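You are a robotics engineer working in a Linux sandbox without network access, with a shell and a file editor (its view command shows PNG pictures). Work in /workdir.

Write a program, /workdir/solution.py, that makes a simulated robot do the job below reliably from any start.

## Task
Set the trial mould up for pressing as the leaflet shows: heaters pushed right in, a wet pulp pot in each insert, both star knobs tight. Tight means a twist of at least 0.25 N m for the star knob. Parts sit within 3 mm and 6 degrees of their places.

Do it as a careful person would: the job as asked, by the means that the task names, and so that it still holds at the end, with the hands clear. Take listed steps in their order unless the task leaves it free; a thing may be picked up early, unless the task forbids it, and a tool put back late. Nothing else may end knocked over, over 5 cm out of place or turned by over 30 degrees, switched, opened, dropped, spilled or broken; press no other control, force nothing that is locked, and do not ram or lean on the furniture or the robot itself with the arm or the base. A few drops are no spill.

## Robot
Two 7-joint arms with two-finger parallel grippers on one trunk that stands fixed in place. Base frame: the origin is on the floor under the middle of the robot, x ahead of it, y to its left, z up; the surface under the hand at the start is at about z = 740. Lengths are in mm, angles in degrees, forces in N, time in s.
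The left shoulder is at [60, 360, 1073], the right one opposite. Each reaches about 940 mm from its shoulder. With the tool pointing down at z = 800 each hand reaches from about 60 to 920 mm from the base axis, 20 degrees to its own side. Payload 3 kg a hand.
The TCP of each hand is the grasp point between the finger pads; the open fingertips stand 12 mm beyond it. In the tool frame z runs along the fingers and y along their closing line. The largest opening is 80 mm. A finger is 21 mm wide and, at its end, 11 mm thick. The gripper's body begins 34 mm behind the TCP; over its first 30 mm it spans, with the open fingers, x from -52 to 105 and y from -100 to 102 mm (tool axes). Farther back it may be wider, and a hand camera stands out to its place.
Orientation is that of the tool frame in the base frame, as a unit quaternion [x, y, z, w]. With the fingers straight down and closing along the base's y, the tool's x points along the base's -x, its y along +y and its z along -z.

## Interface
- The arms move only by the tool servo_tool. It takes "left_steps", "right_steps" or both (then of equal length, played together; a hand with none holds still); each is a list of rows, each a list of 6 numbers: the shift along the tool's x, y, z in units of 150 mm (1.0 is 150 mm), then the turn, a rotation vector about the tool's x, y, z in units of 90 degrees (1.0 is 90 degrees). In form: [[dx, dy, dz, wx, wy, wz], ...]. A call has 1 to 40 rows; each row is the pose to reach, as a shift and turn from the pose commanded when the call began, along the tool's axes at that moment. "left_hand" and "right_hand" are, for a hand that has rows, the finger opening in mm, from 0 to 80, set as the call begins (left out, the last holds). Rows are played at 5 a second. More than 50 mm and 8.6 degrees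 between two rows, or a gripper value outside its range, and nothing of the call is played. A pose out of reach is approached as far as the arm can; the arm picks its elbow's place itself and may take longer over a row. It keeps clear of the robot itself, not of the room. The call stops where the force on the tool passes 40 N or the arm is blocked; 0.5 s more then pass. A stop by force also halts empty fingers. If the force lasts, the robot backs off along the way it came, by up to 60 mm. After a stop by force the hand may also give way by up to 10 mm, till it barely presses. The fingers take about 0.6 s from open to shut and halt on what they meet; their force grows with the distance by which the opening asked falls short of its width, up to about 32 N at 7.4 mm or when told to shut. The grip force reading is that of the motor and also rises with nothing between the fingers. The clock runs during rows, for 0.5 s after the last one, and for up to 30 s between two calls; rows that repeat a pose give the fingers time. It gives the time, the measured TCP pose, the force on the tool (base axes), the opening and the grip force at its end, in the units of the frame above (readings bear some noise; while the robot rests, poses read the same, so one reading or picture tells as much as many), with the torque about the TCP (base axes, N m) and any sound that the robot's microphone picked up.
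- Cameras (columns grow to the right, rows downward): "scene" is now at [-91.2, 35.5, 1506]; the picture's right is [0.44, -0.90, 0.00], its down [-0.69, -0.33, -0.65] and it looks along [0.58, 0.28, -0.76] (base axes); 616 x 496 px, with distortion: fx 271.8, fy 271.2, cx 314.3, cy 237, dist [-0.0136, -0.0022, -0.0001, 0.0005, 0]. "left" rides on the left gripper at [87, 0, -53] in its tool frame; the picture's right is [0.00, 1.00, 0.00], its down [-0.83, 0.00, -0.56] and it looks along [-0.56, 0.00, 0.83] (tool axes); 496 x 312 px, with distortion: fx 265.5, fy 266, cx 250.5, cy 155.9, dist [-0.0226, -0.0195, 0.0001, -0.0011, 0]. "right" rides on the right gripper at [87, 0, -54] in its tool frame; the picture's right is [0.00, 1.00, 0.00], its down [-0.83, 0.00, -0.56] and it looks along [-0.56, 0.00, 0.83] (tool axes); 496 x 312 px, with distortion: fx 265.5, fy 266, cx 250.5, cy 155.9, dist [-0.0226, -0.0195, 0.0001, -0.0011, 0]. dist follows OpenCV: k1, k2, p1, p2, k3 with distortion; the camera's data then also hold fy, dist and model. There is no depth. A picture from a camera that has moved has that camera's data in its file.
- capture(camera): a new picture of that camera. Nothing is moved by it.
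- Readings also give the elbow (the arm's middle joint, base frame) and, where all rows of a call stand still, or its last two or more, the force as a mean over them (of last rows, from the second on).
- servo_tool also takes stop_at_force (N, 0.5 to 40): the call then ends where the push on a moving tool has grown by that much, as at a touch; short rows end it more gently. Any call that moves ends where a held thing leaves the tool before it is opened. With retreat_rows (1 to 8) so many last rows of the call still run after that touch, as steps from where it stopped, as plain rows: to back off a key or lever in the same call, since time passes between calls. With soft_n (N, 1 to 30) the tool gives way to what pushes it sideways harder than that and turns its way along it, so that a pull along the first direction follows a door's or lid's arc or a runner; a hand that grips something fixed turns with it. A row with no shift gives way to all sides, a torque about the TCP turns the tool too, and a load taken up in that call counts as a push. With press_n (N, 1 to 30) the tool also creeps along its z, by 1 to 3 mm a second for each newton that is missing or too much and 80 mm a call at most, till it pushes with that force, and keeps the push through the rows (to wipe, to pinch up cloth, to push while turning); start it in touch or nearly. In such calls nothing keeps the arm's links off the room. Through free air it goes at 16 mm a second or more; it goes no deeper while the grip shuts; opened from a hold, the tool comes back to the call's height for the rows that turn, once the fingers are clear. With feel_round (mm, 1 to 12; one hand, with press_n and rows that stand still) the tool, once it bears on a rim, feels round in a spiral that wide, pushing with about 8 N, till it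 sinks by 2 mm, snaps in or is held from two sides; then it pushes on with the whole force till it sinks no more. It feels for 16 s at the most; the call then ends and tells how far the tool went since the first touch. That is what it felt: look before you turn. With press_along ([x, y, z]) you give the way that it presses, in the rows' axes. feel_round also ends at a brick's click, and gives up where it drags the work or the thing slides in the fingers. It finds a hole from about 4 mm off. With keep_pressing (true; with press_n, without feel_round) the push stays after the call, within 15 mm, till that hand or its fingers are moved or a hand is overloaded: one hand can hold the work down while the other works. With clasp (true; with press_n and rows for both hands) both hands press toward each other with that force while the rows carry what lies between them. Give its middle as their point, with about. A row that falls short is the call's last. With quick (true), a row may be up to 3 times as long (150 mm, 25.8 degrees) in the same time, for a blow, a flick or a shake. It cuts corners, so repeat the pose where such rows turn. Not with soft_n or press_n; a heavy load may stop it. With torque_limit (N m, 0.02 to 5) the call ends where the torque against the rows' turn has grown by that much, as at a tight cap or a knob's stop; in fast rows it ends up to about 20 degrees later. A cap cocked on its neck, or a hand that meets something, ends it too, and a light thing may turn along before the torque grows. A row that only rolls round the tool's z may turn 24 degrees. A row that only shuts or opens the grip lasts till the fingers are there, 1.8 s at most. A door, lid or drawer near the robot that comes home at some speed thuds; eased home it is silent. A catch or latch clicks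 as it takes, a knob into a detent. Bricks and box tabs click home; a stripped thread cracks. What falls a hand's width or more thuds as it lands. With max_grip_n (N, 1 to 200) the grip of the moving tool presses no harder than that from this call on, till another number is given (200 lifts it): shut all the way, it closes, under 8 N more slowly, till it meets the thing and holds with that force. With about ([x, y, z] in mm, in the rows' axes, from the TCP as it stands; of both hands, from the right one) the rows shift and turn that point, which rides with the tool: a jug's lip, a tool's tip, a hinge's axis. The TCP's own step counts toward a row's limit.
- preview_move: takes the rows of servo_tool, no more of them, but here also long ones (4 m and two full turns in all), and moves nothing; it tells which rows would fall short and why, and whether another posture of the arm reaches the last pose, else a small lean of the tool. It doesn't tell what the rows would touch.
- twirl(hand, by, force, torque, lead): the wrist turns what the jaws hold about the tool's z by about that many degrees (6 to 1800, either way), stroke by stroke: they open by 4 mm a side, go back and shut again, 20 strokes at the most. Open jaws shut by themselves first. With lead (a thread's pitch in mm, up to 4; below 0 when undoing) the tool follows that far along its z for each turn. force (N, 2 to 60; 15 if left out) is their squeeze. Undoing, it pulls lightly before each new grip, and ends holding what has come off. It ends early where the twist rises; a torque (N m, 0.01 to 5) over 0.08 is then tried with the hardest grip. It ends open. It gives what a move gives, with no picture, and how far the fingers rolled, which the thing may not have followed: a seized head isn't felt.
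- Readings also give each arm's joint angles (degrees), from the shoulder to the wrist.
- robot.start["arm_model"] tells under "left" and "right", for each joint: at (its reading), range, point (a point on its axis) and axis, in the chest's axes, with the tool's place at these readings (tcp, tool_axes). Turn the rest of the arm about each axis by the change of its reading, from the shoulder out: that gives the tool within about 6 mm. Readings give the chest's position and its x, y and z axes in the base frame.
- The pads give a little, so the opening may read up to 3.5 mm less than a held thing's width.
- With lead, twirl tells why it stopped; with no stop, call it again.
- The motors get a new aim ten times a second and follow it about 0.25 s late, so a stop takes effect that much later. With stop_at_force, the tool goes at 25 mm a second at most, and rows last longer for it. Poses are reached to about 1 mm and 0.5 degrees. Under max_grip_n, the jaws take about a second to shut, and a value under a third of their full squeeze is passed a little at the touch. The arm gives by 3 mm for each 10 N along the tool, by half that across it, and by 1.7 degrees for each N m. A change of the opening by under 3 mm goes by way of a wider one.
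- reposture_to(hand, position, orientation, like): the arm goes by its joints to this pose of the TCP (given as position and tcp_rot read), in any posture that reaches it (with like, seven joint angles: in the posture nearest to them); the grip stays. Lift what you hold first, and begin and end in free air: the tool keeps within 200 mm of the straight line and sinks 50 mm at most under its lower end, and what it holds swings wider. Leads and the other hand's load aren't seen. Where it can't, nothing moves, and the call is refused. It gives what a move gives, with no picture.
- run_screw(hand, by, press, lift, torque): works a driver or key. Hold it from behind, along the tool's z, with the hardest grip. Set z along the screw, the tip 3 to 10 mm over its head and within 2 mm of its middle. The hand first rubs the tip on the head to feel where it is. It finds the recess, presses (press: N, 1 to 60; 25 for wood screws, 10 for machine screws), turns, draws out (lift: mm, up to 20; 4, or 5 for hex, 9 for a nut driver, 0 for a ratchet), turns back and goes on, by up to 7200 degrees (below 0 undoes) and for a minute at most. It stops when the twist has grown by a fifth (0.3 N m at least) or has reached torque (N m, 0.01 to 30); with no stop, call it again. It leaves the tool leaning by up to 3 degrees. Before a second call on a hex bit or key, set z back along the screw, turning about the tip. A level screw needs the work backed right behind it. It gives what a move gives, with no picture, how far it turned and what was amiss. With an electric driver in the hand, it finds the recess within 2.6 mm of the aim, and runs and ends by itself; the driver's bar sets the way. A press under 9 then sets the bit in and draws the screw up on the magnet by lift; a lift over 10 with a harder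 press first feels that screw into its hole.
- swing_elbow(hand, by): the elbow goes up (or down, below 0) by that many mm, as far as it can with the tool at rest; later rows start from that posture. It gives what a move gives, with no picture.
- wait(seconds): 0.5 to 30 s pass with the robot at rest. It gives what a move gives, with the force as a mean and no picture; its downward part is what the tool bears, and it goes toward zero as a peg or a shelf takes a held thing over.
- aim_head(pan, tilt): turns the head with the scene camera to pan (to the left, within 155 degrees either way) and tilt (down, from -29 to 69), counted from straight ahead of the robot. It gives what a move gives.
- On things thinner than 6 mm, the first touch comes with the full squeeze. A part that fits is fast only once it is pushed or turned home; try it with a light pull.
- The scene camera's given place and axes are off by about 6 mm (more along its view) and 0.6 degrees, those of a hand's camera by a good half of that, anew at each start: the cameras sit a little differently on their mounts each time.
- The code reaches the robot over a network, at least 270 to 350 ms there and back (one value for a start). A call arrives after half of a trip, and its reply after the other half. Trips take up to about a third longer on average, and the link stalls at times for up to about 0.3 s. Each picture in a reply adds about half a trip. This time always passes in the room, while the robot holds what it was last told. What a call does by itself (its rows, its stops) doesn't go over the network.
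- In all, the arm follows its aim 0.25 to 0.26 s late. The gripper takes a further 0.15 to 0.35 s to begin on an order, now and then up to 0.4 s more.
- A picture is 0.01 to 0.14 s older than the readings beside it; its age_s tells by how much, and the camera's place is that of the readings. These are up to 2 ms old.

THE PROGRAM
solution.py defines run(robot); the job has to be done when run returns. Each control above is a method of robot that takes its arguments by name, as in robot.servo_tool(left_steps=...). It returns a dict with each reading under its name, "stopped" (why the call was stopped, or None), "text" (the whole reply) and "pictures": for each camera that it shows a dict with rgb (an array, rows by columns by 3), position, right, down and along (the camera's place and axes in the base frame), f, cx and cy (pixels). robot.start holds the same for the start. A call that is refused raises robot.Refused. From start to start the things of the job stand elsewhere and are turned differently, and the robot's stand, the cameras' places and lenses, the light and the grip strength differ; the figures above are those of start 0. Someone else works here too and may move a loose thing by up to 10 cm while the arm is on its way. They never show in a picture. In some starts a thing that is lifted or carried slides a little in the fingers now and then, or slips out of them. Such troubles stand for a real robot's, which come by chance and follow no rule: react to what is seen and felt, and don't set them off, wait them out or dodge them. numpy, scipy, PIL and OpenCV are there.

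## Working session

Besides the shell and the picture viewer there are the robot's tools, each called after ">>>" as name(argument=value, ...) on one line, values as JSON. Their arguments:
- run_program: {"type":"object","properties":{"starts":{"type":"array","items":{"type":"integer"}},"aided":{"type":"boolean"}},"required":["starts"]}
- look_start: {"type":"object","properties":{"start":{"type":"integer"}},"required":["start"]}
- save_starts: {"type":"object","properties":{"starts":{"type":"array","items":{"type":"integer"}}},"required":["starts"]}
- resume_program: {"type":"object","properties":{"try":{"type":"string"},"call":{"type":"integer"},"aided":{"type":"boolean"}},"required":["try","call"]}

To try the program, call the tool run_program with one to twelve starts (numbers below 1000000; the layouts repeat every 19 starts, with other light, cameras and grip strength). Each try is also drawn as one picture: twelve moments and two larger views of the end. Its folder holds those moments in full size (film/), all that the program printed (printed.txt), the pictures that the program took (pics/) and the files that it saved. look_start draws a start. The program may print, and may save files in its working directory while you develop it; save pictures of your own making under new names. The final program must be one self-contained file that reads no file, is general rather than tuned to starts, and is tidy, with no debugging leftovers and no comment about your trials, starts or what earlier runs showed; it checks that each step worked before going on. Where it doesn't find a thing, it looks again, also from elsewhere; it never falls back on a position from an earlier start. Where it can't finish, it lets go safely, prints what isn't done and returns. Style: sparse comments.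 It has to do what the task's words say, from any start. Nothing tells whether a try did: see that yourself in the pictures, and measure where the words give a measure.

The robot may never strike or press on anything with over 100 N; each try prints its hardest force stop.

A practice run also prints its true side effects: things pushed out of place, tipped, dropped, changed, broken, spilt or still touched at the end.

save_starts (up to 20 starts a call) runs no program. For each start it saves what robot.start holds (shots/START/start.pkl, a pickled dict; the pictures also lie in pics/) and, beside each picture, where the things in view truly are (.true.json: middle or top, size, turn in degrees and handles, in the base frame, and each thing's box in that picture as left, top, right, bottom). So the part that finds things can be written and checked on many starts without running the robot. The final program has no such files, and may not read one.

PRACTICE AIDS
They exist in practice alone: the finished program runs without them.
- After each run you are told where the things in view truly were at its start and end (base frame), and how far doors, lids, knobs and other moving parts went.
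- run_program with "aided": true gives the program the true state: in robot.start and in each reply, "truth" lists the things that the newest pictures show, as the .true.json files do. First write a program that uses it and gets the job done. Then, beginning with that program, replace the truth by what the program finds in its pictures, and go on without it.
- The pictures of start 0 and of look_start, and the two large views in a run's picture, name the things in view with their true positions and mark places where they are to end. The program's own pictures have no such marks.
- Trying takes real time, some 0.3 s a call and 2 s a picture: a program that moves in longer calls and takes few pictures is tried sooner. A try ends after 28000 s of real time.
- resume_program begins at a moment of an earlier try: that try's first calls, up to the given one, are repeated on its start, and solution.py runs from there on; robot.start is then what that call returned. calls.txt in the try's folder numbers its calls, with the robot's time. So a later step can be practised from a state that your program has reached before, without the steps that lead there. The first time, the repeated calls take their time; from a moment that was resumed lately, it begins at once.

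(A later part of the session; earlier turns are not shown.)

View /workdir/tmp/m.png

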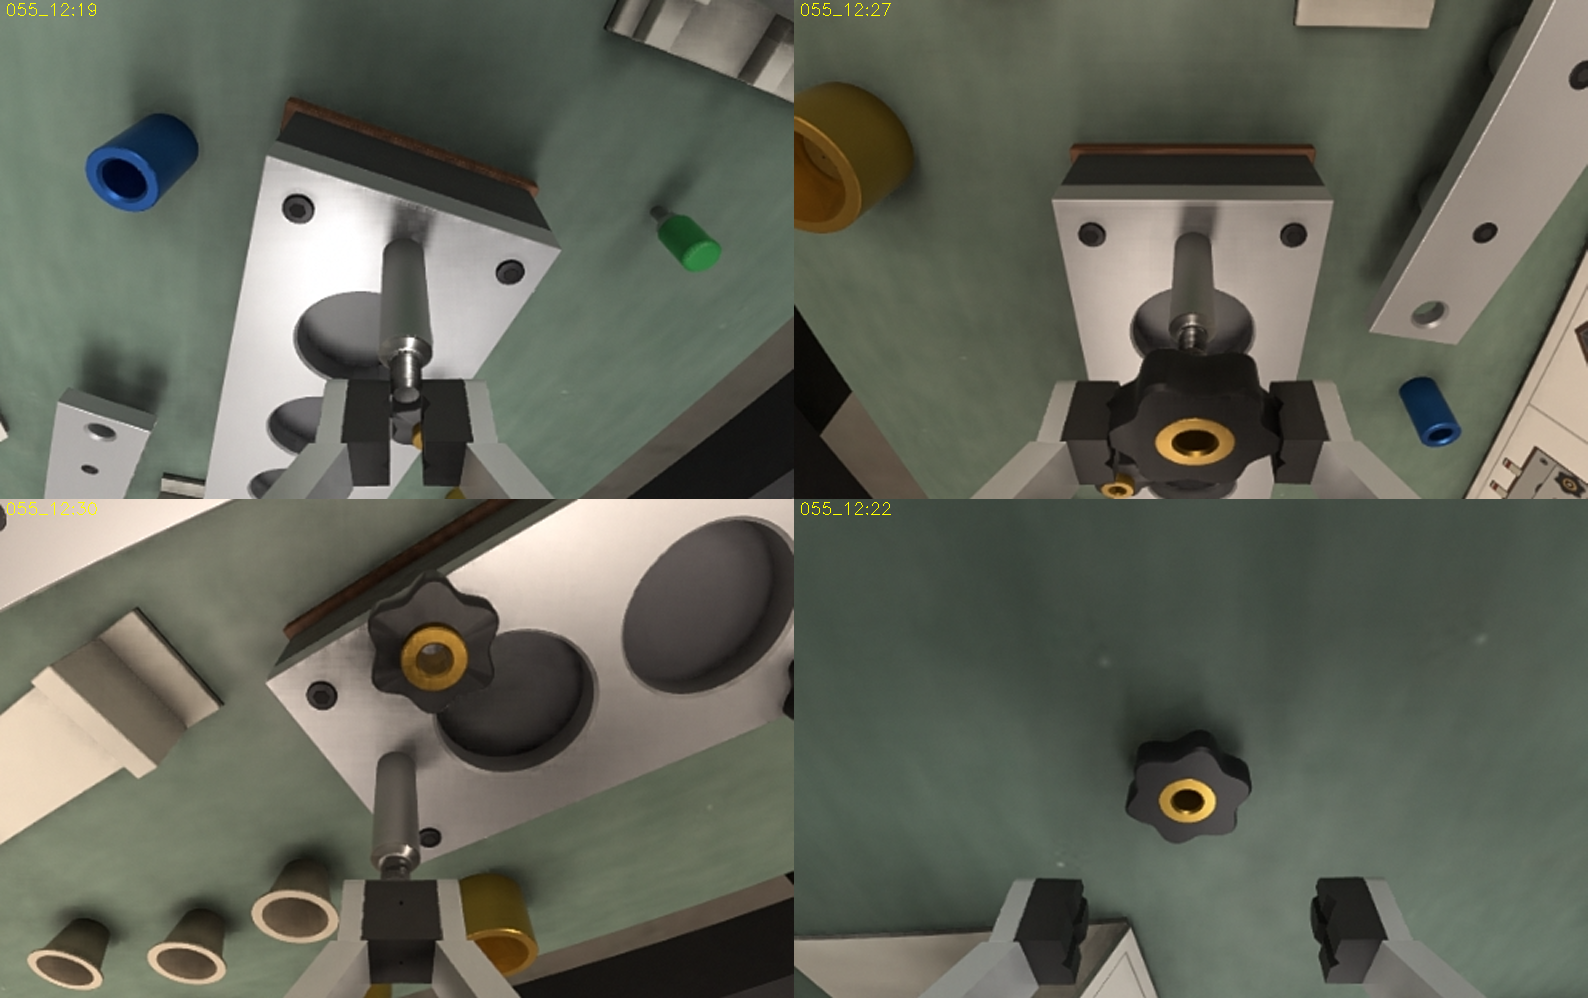

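```bash
cd /workdir && mkdir -p old/src_057 && cp src/*.py old/src_057/ && wc -l src/*.py && cat src/a_core.py
```

```text
   88 src/a_core.py
  221 src/b_view.py
   56 src/c_calib.py
  461 src/d_find.py
  230 src/e_bench.py
  302 src/f_arm.py
  553 src/g_job.py
 1911 total
"""Sets the trial mould up for pressing, in the leaflet's order: heaters, sensor,
inserts, pots, stop sleeves, punch plate, star knobs. Millimetres and degrees."""
import re
from dataclasses import dataclass, replace
from itertools import product

import cv2
import numpy as np
from scipy import ndimage
from scipy.optimize import least_squares
from scipy.spatial.transform import Rotation

TABLE, BASE_TOP = 740.0, 792.0
EX, EY, EZ = np.eye(3)


def vec(*values):
    return np.array(values, float)


def at_height(point, z):
    return vec(point[0], point[1], z)


def norm(v):
    return float(np.linalg.norm(v))


def wrap(angle, period=360.0):
    return (angle + period / 2) % period - period / 2


def turn(rotvec):
    return Rotation.from_rotvec(rotvec, degrees=True).as_matrix()


def rotvec(matrix):
    return Rotation.from_matrix(matrix).as_rotvec(degrees=True)


def heading(yaw):
    return vec(np.cos(np.radians(yaw)), np.sin(np.radians(yaw)), 0)


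def bearing(v):
    return float(np.degrees(np.arctan2(v[1], v[0])))


def tool_axes(yaw, lean=0.0, roll=0.0):
    """Fingers down with the camera looking toward `yaw`; a lean tips them that way, a roll to its left."""
    return Rotation.from_euler("ZXY", (yaw, roll, -lean), degrees=True).as_matrix() * (-1, 1, -1)


def tool_angles(axes):
    yaw, roll, pitch = Rotation.from_matrix(axes * (-1, 1, -1)).as_euler("ZXY", degrees=True)
    return vec(yaw, -pitch, roll)


def shifted(pose, shift):
    """A pose is x, y, z, yaw, lean and roll."""
    return np.r_[pose[:3] + shift, pose[3:]]


def circle(centre, radius, n, u=EX, v=EY):
    """Points on a circle, and their tangents."""
    a = np.arange(n)[:, None] * 2 * np.pi / n
    return centre + radius * (np.cos(a) * u + np.sin(a) * v), np.cos(a) * v - np.sin(a) * u


def segment(a, b, n):
    a, b = vec(*a), vec(*b)
    return a + (np.arange(n)[:, None] + 0.5) / n * (b - a), np.tile((b - a) / norm(b - a), (n, 1))


def join(curves):
    return np.vstack([c[0] for c in curves]), np.vstack([c[1] for c in curves])


def corners(low, high):
    return np.array([(x, y, z) for x in (low[0], high[0]) for y in (low[1], high[1])
                     for z in (low[2], high[2])], float)


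def drum(foot, radius, height):
    ring = circle(foot, radius, 16)[0]
    return np.vstack([ring, ring + height * EZ])
```

```bash
cd /workdir && cat src/g_job.py
```

```text
# ---------------------------------------------------------------- handling

# The right camera's x, y, z, the lean and the opening; the left one goes 600 mm beside it.
SURVEY = ((350, -250, 1070, -34, 80), (470, -250, 1070, -24, 20), (580, -250, 1100, -14, 80),
          (580, 50, 1100, -14, 20), (470, 50, 1070, -24, 80), (350, 50, 1070, -34, 20))
SURVEY_SHIFTS = vec(0, 0, 0), vec(-20, 90, 0), vec(-10, -90, 0)
PARKED = {"left": vec(392, 650, 980, 0, 0, 0), "right": vec(400, -500, 980, 0, 0, 0)}
PAD = np.array([((-9, 0, PAD_BACK), (9, 0, PAD_TIP))])
DETOUR = 60.0


def edge_grasps(plate):
    """Ways to pinch the upper edge of a tipped plate over its middle punch, which turns it parallel to the pads."""
    for sign, skew in product((1, -1), (0, 25)):
        axes = plate.axes @ tool_axes(90 - 90 * sign, 0, sign * (skew - 90))
        pose = np.r_[plate.place + plate.axes @ vec(0, 24, -5) - (5 - skew / 7) * axes[:, 2], tool_angles(axes)]
        yield skew, Grasp(plate, pose, 0, -90 * sign)


def skew_grasps(part):
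    target = part.place + part.kind.body[0] * part.axis
    for yaw, lean in product(range(0, 360, 20), (0, -25, 24)):
        grasp = SkewGrasp(part, np.r_[target, yaw, lean, 0], 90)
        grasp.pose[2] += max(0, part.floor + 1.5 - lowest(grasp.pose, hand_boxes(grasp.opening)))
        if lowest(grasp.pose, PAD) < target[2] - 2:
            yield 2 * DETOUR + abs(lean) / 10, grasp


def grasps(part):
    """Ways to take a part, each with a cost of its own."""
    kind, floor = part.kind, part.floor
    if kind is PLATE and part.tipped:
        yield from edge_grasps(part)
        return
    if kind is PLATE:
        ways = product((0, 180), (0,), (0, -18, 18), (0, -15, 15, -30, 30))
    elif kind is HEATER:
        ways = product((0, 180), (0, 12, 24, -15, -30), (0, -12, 12, -22, 22), (0,))
    elif part.upside_down:
        ways = product(range(0, 360, 20), (130, -156), (0,), (10,))
    elif part.tipped:
        yield from skew_grasps(part)
        ways = [(90 - 90 * sign, lean + sign * part.pitch, 0, kind.height - 6) for sign in (1, -1) for lean in (-50, -25, 0, 24)]
    else:
        ways = product(range(0, 360, 10), (0, 12, 24, -15, -30, -45), (0,), (kind.grip, kind.grip + 7))
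    for twist, level, roll, along in ways:
        axes, target = part.axes @ tool_axes(twist, level, roll), part.place + along * part.axis
        if kind is PLATE:
            target += (kind.grip + abs(roll) / 4) * part.axes[:, 2]
        pose = np.r_[target - kind.grip * axes[:, 2] * (kind is HEATER), tool_angles(axes)]
        pose[2] += max(0, floor + 1.5 - lowest(pose, hand_boxes(kind.opening)))
        if lowest(pose, PAD) > target[2] - 2:
            continue
        grasp = Grasp(part, pose, level, roll * (kind is PLATE))
        if kind is PLATE:
            yield abs(along), grasp
        elif kind is HEATER:
            yield abs(level) + 1.5 * abs(roll), grasp
        elif part.tipped:
            yield DETOUR * (grasp.upright_lean is None) + abs(level) / 10, grasp
        else:
            yield abs(level) + 10 * (along - kind.grip), grasp


class Handler:
    """Looks over the bench, and takes parts up and puts them down."""

    def __init__(self, robot):
        self.robot, self.bench = robot, Bench()
        self.arms = Arm(robot, "left"), Arm(robot, "right")
        self.calibrated, self.surveys, self.views, self.failed_grasps = False, 0, [], []

    @property
    def base(self):
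        return self.bench.base

    def travel(self, arm, pose, opening=None):
        """Up, across over everything, and down to a pose."""
        arm.anchor()
        for _ in range(2):
            if arm.swung:
                arm.rise(890)
                arm.anchor()
        pose = arm.unwound(pose)
        boxes = hand_boxes(max(arm.width, opening or 0), arm.load and arm.load.solid, shut=True)
        route = self.bench.route(arm.pose, pose, boxes, 18 if arm.load else 26, arm.kept_out)
        across = [row for start, goal in zip(route, route[1:]) for row in arm.line(goal, 48, False, start)]
        arm.move(arm.line(route[0], 25) + across + arm.line(pose, 28, start=route[-1]), opening)

    def park(self, arm):
        if norm(arm.pose - PARKED[arm.name]) > 20:
            self.travel(arm, PARKED[arm.name])
        arm.anchored = False  # Every stop of the other arm resets this one's commanded pose too.

    def engage(self, arm):
        for other in self.arms:
            if other is not arm:
                self.park(other)
        return arm

    def handier_arm(self, point):
        return self.engage(min(self.arms, key=lambda arm: abs(norm(arm.wrist(np.r_[point, 0, 0, 0])) - 400)))

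    def survey(self):
        """Takes in the whole table, each time from other places."""
        for arm in self.arms:
            if self.base:
                self.park(arm)
            arm.anchor()
        views, shift = {arm: [] for arm in self.arms}, SURVEY_SHIFTS[self.surveys % len(SURVEY_SHIFTS)]
        self.surveys += 1
        for x, y, z, lean, opening in SURVEY:
            right = np.r_[vec(x, y, z) + shift - tool_axes(0, lean) @ NOMINAL_MOUNT[0], 0, lean, 0]
            goals = shifted(right, 600 * EY), right
            paths = [arm.line(goal) for arm, goal in zip(self.arms, goals)]
            count = max(4, *map(len, paths)) + 2
            rows = {f"{arm.name}_steps": arm.rows((path + path[-1:] * count)[:count]) for arm, path in zip(self.arms, paths)}
            reply = self.robot.servo_tool(left_hand=opening, right_hand=opening, **rows)
            for arm, goal in zip(self.arms, goals):
                arm.took(reply, goal)
                views[arm].append(arm.look())
        if not self.calibrated:
            self.calibrate(views)
        self.views = sum(views.values(), [])
        if not self.bench.locate_base(self.views):
            raise Setback("the mould's base isn't seen")
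        self.bench.rebuild(self.views)
        DBG.bench(self.bench)  #DBG

    def calibrate(self, views):
        mounts = {arm: calibrate(views[arm]) for arm in self.arms}
        if not all(mounts.values()):
            raise Setback("the fingers aren't seen clearly")
        for arm, mount in mounts.items():
            for view in views[arm]:
                view.place(mount)
            arm.mount, arm.tint = mount, table_tint(views[arm])
            for view in views[arm]:
                view.set_tint(arm.tint)
        self.calibrated = True

    def work_yaw(self, arm, kind):
        return self.base.yaw - 90 * arm.side * (kind is not HEATER)

    def seating(self, arm, grasp):
        """The tool's pose with the part in its next seat, or None if this hold allows none."""
        kind = grasp.part.kind
        place, yaw = self.base.point(*self.base.next_seat(kind)), self.work_yaw(arm, kind)
        if grasp.level == grasp.bank == 0 and not (kind is HEATER and abs(wrap(grasp.part.yaw - grasp.pose[3])) > 90):
            pose = arm.unwound(grasp.placing(place, yaw, 0, 0))
            return pose if arm.strain(pose) < 8 else None
        if kind is not SENSOR or not -70 < grasp.level < 45:
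            return None
        cloud, boxes = self.bench.cloud(grasp.part), hand_boxes(kind.opening)
        poses = [arm.unwound(grasp.placing(place, yaw + twist, grasp.level, 0)) for twist in range(0, 360, 15)]
        rooms = [(min(clearance(cloud, shifted(pose, 10 * EZ), boxes), 14) - arm.strain(pose), pose)
                 for pose in poses if arm.strain(pose) < 4]
        room, pose = max(rooms, key=lambda option: option[0], default=(0, None))
        return pose if room > 9 else None

    def best_grasp(self, parts, settled=False):
        """Cost, arm and grasp of the best way to take one of the parts; a settled hand would rather stay."""
        best = np.inf, None, None
        for part in parts:
            cloud = self.bench.cloud(part, clutter=part.kind in ROUND)
            for cost, grasp in sorted(grasps(part), key=lambda option: option[0]):
                if cost > best[0]:
                    break
                room, above = (clearance(cloud, pose, hand_boxes(grasp.opening)) for pose in (grasp.pose, grasp.brink))
                cost += 30 * max(0, 7 - room) + 3 * max(0, 14 - room) + 22 * sum(map(grasp.likeness, self.failed_grasps))
                for arm in self.arms if above > 6 else ():
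                    held = replace(grasp, pose=arm.unwound(grasp.pose))
                    change = held.approach - arm.pose
                    total = (cost + max(arm.strain(held.pose), arm.strain(held.approach)) + norm(change[:3]) / 150
                             + abs(held.pose[3] - self.work_yaw(arm, part.kind)) / 30 + settled * min(norm(change), 25))
                    if total < best[0]:
                        total += DETOUR * (self.seating(arm, held) is None)
                    if total < best[0]:
                        best = total, arm, held
        return best

    def sight(self, arm, part):
        """The part as a look from close by shows it, or one from higher up."""
        close = arm.pose
        for lift in (0, 110):
            arm.rise(close[2] + lift)
            view = arm.look()
            shown = self.bench.update(view, part)
            if shown:
                break
        else:
            raise Setback(f"the {part.kind.name} isn't where it was")
        seen = min(shown, key=lambda other: norm(other.middle - part.middle))
        if part.kind in ROUND and not seen.tipped:
            from_the_side = part.kind.body and arm.pose[4] > 18
            seen.place = (follow_outline(view, seen) if from_the_side else refine_round([view], seen)).place
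        if lift and norm(seen.middle - part.middle) < 8:
            arm.glide(close)
        DBG.log("sight", part.kind.name, seen.place, seen.place - part.place, round(seen.score, 2), np.array([seen.yaw, seen.pitch, seen.roll]))  #DBG
        seen.pitch, seen.roll = (angle * (abs(angle) > 1.5) for angle in (seen.pitch, seen.roll))
        return seen

    def pick(self, parts):
        """Takes up one of the parts; returns the arm that holds it."""
        settled = False
        for _ in range(12):
            cost, arm, grasp = self.best_grasp(parts, settled)
            if not grasp:
                raise Setback(f"the {parts[0].kind.name} is out of reach")
            DBG.log("grasp", arm.name, grasp.part.kind.name, grasp.pose, grasp.level, round(cost))  #DBG
            change = grasp.approach - arm.pose
            if not settled or norm(change[:3]) > 12 or norm(change[3:]) > 8:
                self.travel(self.engage(arm), grasp.approach, grasp.opening)
                parts, settled = [self.sight(arm, grasp.part)], True
                continue
            arm.move(arm.line(grasp.brink, 10), grasp.opening)
            arm.touch(grasp.pose, 6)
            if norm(arm.position - grasp.pose[:3]) < 6.5 and arm.grip(grasp):
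                self.bench.take(grasp.part)
                arm.look()  #DBG
                return arm
            DBG.setback("grasp failed")  #DBG
            self.failed_grasps.append(grasp.pose)
            arm.glide(grasp.approach)
            settled = False
        raise Setback(f"the {parts[0].kind.name} can't be taken up")

    def resting_place(self, arm):
        """A pose for putting the held part on free table, from where it is best taken up again; and the part there."""
        grasp, options = arm.load, []
        tilt = grasp.pose[4] if grasp.upright_lean is None else grasp.upright_lean, np.clip(grasp.bank, -43, 43)
        cloud, boxes = self.bench.cloud(), hand_boxes(grasp.opening, grasp.solid)
        near = at_height(0.7 * self.base.centre + 0.3 * arm.position, TABLE)
        for spot, twist in product(self.bench.free_spots(grasp.part.kind.radius, near)[::5], (0, 45, -45, 90, -90, 135, -135, 180)):
            part = grasp.carried(np.r_[spot, arm.pose[3] + twist, tilt]).resting()
            pose = arm.unwound(grasp.placing(part.place, arm.pose[3] + twist, *tilt))
            if arm.strain(pose) > 3 or not self.bench.is_free(part.top()):
                continue
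            over, part = grasp.roll_over(pose) if grasp.by_edge else (pose, part)
            if all(arm.strain(p) < 3 and clearance(cloud, p, boxes) > 12 for p in (pose, over)):
                pitch = np.clip(part.pitch, -90, 90) * part.tipped
                part = replace(part, pitch=pitch, roll=0.0).resting()
                options.append((self.best_grasp([part])[0], len(options), pose, part))
                if options[-1][0] < 25 + DETOUR * part.tipped or len(options) == 60:
                    break
        if not options:
            raise Setback("there is no free room on the table")
        return min(options)[2:]

    def set_down(self, arm):
        for _ in range(3):
            pose, part = self.resting_place(arm)
            DBG.log("set down", part.kind.name, pose, part.place, part.yaw, part.pitch)  #DBG
            self.travel(arm, shifted(pose, 45 * EZ))
            arm.touch(shifted(pose, -6 * EZ), 3, slow=12)
            if arm.pose[2] < pose[2] + 12:
                break
            self.bench.mark(part, 30, free=False)
        if arm.load.by_edge:
            # Pressed onto the table so that it doesn't slide, the plate rolls upright in a light pinch.
            past, arm.load = arm.load.roll_over(arm.pose)[0], None
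            arm.glide(shifted(arm.pose, -6 * EZ))
            arm.look()  #DBG
            arm.play(arm.line(at_height((arm.pose + past) / 2, arm.pose[2]), 3, False), 0, max_grip_n=2)
            arm.look()  #DBG
            for _ in range(2):
                arm.play(arm.line(past, 3, False), 18)
            arm.look()  #DBG
        else:
            arm.release()
        self.bench.parts.append(part)
        arm.glide(arm.position - 36 * arm.axes[:, 2] + 12 * EZ)
        return part

    def fetch(self, parts):
        """Takes up a part in a hold that allows seating it, by way of the table if need be."""
        for _ in range(4):
            arm = self.pick(parts)
            if self.seating(arm, arm.load) is not None:
                return arm
            parts = [self.set_down(arm)]
        raise Setback(f"the {parts[0].kind.name} can't be brought to its seat")


# ---------------------------------------------------------------- the job

LANE_START = -142.0
LEAD_IN = {SENSOR: 20, INSERT: 21, POT: 35, SLEEVE: 64, PLATE: 36, KNOB: 18}
TOLERANCE = 3.0
TIGHT = 0.3
VIEWPOINTS = (0, 0), (25, 25), (-15, -30)
# Yaw and lean with which a heater's tip tries its bore; it may sit askew in the fingers.
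POKES = sorted(((1.1 * i, 0.5 + 1.2 * (k + i % 2 / 2)) for i in range(-2, 3) for k in range(-4, 5)),
               key=lambda poke: np.hypot(1.5 * poke[0], poke[1] - 0.7))[:20]


class Job(Handler):
    def view_base(self, arm, kind, y, shift=(0, 0)):
        x, y, z = (-75, y / 2, 895) if kind is HEATER else (0, y + 35 * arm.side, 915)
        yaw = self.work_yaw(arm, kind)
        self.travel(arm, np.r_[self.base.point(x, y, z) + turn(yaw * EZ) @ vec(*shift, 0), yaw, 0, 0], 80)
        return arm.look()

    def inspect(self, arm, kind, seat):
        """Looks at the base afresh, if need be from several places, and tells how far a part is from its seat."""
        found, off = False, np.inf
        self.base.fitted.append((kind, seat))
        try:
            for shift in VIEWPOINTS:
                view = self.view_base(arm, kind, seat[1], shift)
                found |= self.bench.locate_base([view])
                off = min(off, misplacement(view, self.base.parts()[-1]))
                if found and off < TOLERANCE:
                    break
        finally:
            self.base.fitted.pop()
        if not found:
            raise Setback("the mould's base isn't seen")
        return off

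    def present(self, kind, parts=None):
        """Fetches a part and looks at the base from over its seat; returns the arm and its pose with the part home."""
        parts = parts or self.bench.loose(kind)
        if not parts:
            raise Setback(f"no {kind.name} is seen")
        arm = self.fetch(parts)
        self.travel(arm, np.r_[at_height(self.seating(arm, arm.load), 900), self.work_yaw(arm, kind), 0, 0])
        arm.anchor()
        if kind is not PLATE:
            view = arm.look()
            view.paint(view.clear, arm.load.carried(arm.pose).solid(3))
            self.base.refit([view])
        home = self.seating(arm, arm.load)
        if home is None:
            raise Setback(f"the {kind.name} can't be brought to its seat")
        if kind is not HEATER:
            if arm.load.level:
                self.travel(arm, shifted(home, 70 * EZ))
            arm.glide(shifted(home, LEAD_IN[kind] * EZ))
        return arm, home

    def clear_lane(self, y):
        """Moves parts out of the way to a bore, all but one heater, which it returns."""
        boxes = hand_boxes(HEATER.opening, corners((-82, -9, -6), (13, 9, 13)))
        lane = [np.r_[self.base.point(x, y, 767), self.base.yaw, 0, 0] for x in np.linspace(LANE_START, -110, 4)]
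        for _ in range(6):
            blocking = [part for part in self.bench.parts if min(clearance(part.top(), pose, boxes) for pose in lane) < 10]
            others = [part for part in blocking if part.kind is not HEATER]
            if not others and len(blocking) < 2:
                return blocking
            self.set_down(self.pick((others or blocking)[:1]))
        raise Setback("the way to the heater bores isn't clear")

    def sweep_lane(self, y):
        """Eases a holder that juts into the way to a bore aside, with the shut fingertips."""
        x, across, _ = (self.base.local(self.bench.clutter) - y * EY).T
        jutting = across[(x > LANE_START - 14) & (x < -88) & (abs(across) < 25)]
        DBG.log("jutting", len(jutting))  #DBG
        if len(jutting) < 6:
            return False
        side = np.sign(jutting.mean())
        edge = max((side * jutting).min(), -6)
        arm = self.handier_arm(self.base.point(LANE_START, y, TABLE))
        for x in np.linspace(-100, LANE_START, 3):
            start, end = (self.base.point(x, y + side * offset, TABLE + 15) for offset in (edge - 24, 18))
            self.travel(arm, np.r_[start + 30 * EZ, self.base.yaw, 0, 0], 0)
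            if not arm.touch(start, 4):
                arm.touch(end, 12)
                arm.glide(start)
        self.survey()
        return True

    def fit_heater(self, seat):
        x, y, z = seat
        in_lane = self.clear_lane(y)
        if self.sweep_lane(y):
            in_lane = self.clear_lane(y)
        arm, home = self.present(HEATER, in_lane)

        def at(head, yaw=0.0, lean=0.0):
            return arm.load.placing(self.base.point(head, y, z), home[3] + yaw, lean, 0)

        def depth():
            return self.base.local(arm.load.carried(arm.pose).place)[0]

        self.travel(arm, shifted(at(LANE_START), 35 * EZ))
        if arm.touch(at(LANE_START), 5):
            raise Setback("the heater met something before the base")
        for poke in POKES:
            arm.glide(at(LANE_START + 3, *poke), 5)
            if not arm.touch(at(-120, *poke), 5, slow=16) or depth() > -126:
                break
            arm.glide(arm.position - 6 * heading(self.base.yaw), 6)
        else:
            raise Setback("the heater doesn't find its bore")
        DBG.log("poke", POKES.index(poke), poke)  #DBG
        arm.touch(at(-76, *poke), 14)
        if depth() < -100:
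            arm.touch(at(LANE_START, *poke), 20)
            raise Setback("the heater sticks in its bore")
        behind = self.behind_heater(seat, x - depth())
        arm.release()
        arm.glide(behind, 15)
        arm.set_fingers(0)
        self.push_heater(arm, seat)
        return arm

    def behind_heater(self, seat, out):
        return np.r_[self.base.point(*seat + vec(-32 - out, 0, 9)), self.base.yaw, 0, 0]

    def push_heater(self, arm, seat, out=None):
        """Pushes a heater home with the shut fingertips, going behind it first if told how far it is out."""
        if out is not None:
            self.travel(arm, shifted(self.behind_heater(seat, out), 35 * EZ), 0)
            if arm.touch(self.behind_heater(seat, out), 5):
                raise Setback("the fingers met something behind the heater")
        arm.touch(self.behind_heater(seat, -17), 18, slow=14)
        arm.glide(arm.position - 14 * heading(self.base.yaw), 10)
        arm.rise(815)

    def fit_upright(self, kind):
        arm, home = self.present(kind)
        if kind is POT:
            if not arm.touch(shifted(home, -2 * EZ), 3, slow=18) or arm.pose[2] > home[2] + 14:
                raise Setback("the pot doesn't go into its insert")
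        else:
            force = 12 if kind is PLATE else 8
            arm.touch(shifted(home, -7 * EZ), force, slow=11)
            for search in ({}, {"feel_round": 5}, {"feel_round": 8}):
                if arm.pose[2] > home[2] + 3.5:
                    arm.play([arm.pose] * 4, press_n=10, press_along=(-EZ @ arm.axes).tolist(), **search)
                    arm.touch(at_height(arm.pose, min(home[2], arm.pose[2]) - 7), force, slow=11)
            if arm.pose[2] > home[2] + 4.5:
                raise Setback(f"the {kind.name} doesn't go home")
        arm.release()
        arm.rise(890)
        return arm

    def fit_knob(self):
        arm, home = self.present(KNOB)
        if not arm.touch(home, 4, slow=16):
            raise Setback("the star knob doesn't meet its post")
        arm.load = None
        self.tighten(arm)
        return arm

    def tighten(self, arm, seat=None):
        """Screws down the knob that is in the fingers, or the one that is on a given post."""
        if seat is not None:
            home = np.r_[self.base.point(*seat) + KNOB.grip * EZ, self.work_yaw(arm, KNOB), 0, 0]
            self.travel(arm, shifted(home, 40 * EZ), KNOB.opening)
            arm.touch(shifted(home, 3 * EZ), 4)
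        pose, twist = arm.pose.copy(), 0.0
        for call in range(7):
            twist = arm.twirl(900, force=15 if seat is None and call < 3 else 30)
            if twist >= TIGHT or arm.width < KNOB.radius:
                break
            pose[2:4] = np.clip(arm.pose[2], SEATS[KNOB][0][2] + KNOB.grip + 1, pose[2]), arm.pose[3]
            arm.glide(pose)
        arm.rise(900)
        if twist < TIGHT:
            raise Setback("the star knob doesn't get tight")

    def mend(self, kind, seat):
        """Finishes a part that is already on its way into its seat; returns the arm used, or None."""
        arm = self.handier_arm(self.base.point(*seat))
        off = self.inspect(arm, kind, seat)
        if kind is KNOB and off < 10:
            self.tighten(arm, seat)
        elif kind is HEATER and off < np.inf:
            self.push_heater(arm, seat, off)
        elif off > TOLERANCE:
            self.clear_base()
            return None
        return arm

    def clear_base(self):
        """Seeks missing parts on top of the base, and takes them back to the table."""
        for kind in (HEATER, *ROUND):
            if len(self.bench.loose(kind)) < self.bench.left_to_fit(kind):
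                for part in self.bench.gather(self.views, kind, BASE_TOP)[:1]:
                    DBG.log("stray", kind.name, part.place, part.yaw, part.pitch, part.score)  #DBG
                    self.bench.parts.append(part)
                    self.set_down(self.pick([part]))

    def free_hands(self):
        for arm in self.arms:
            if self.base and arm.pose[2] < 890:
                arm.rise(arm.pose[2] + 50)
            if arm.load:
                self.set_down(arm)

    def advance(self, kind, again):
        """Fits the next part of a kind and sees that it sits right."""
        if again or not self.base:
            self.free_hands()
            self.survey()
        if kind is HEATER and not again:
            self.base.put_off_lanes_near([heater.place for heater in self.bench.loose(HEATER)])
        seat = self.base.next_seat(kind)
        DBG.log("STEP", len(self.base.fitted), kind.name, seat)  #DBG
        arm = self.mend(kind, seat) if again else None
        if not arm:
            arm = self.fit_heater(seat) if kind is HEATER else self.fit_knob() if kind is KNOB else self.fit_upright(kind)
        if self.inspect(arm, kind, seat) > TOLERANCE:
            raise Setback(f"the {kind.name} isn't seen in its seat")
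        self.base.fitted.append((kind, seat))

    def review(self, again):
        """Sees that the heaters and the sensor are still home."""
        if again:
            self.free_hands()
        arm = self.handier_arm(self.base.point(0, 0, BASE_TOP))
        view = self.view_base(arm, HEATER, (0, -60, 60)[again % 3])
        self.base.refit([view])
        for (kind, seat), part in zip(self.base.fitted, self.base.parts()):
            off = misplacement(view, part) if kind in (HEATER, SENSOR) else 0
            if off > TOLERANCE * (1 if kind is HEATER else 2):
                if kind is HEATER and off < np.inf:
                    self.push_heater(arm, seat, off)
                raise Setback(f"a {kind.name} isn't seen in its seat any more")

    def leave(self, again):
        if again < 3:
            self.free_hands()
        for arm in self.arms if self.base else ():
            self.park(arm)

    def persist(self, step, *arguments):
        """Tries a step several times; returns what still went wrong, or None."""
        for again in range(6):
            try:
                return step(*arguments, again)
            except (Setback, self.robot.Refused) as setback:
                trouble = setback
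                DBG.setback(setback)  #DBG
        return trouble


def run(robot):
    job = Job(robot)
    steps = [kind for kind in SEATS for _ in range(kind.count)]
    for done, kind in enumerate(steps):
        trouble = job.persist(job.advance, kind)
        if trouble:
            print(f"Stopped, as {trouble}. Not fitted: {', '.join(kind.name for kind in steps[done:])}.")
            break
    else:
        trouble = job.persist(job.review)
        print(f"Not sure of the result: {trouble}." if trouble else "The mould is set up for pressing.")
    trouble = job.persist(job.leave)
    if trouble:
        print(f"The hands aren't parked: {trouble}.")
```

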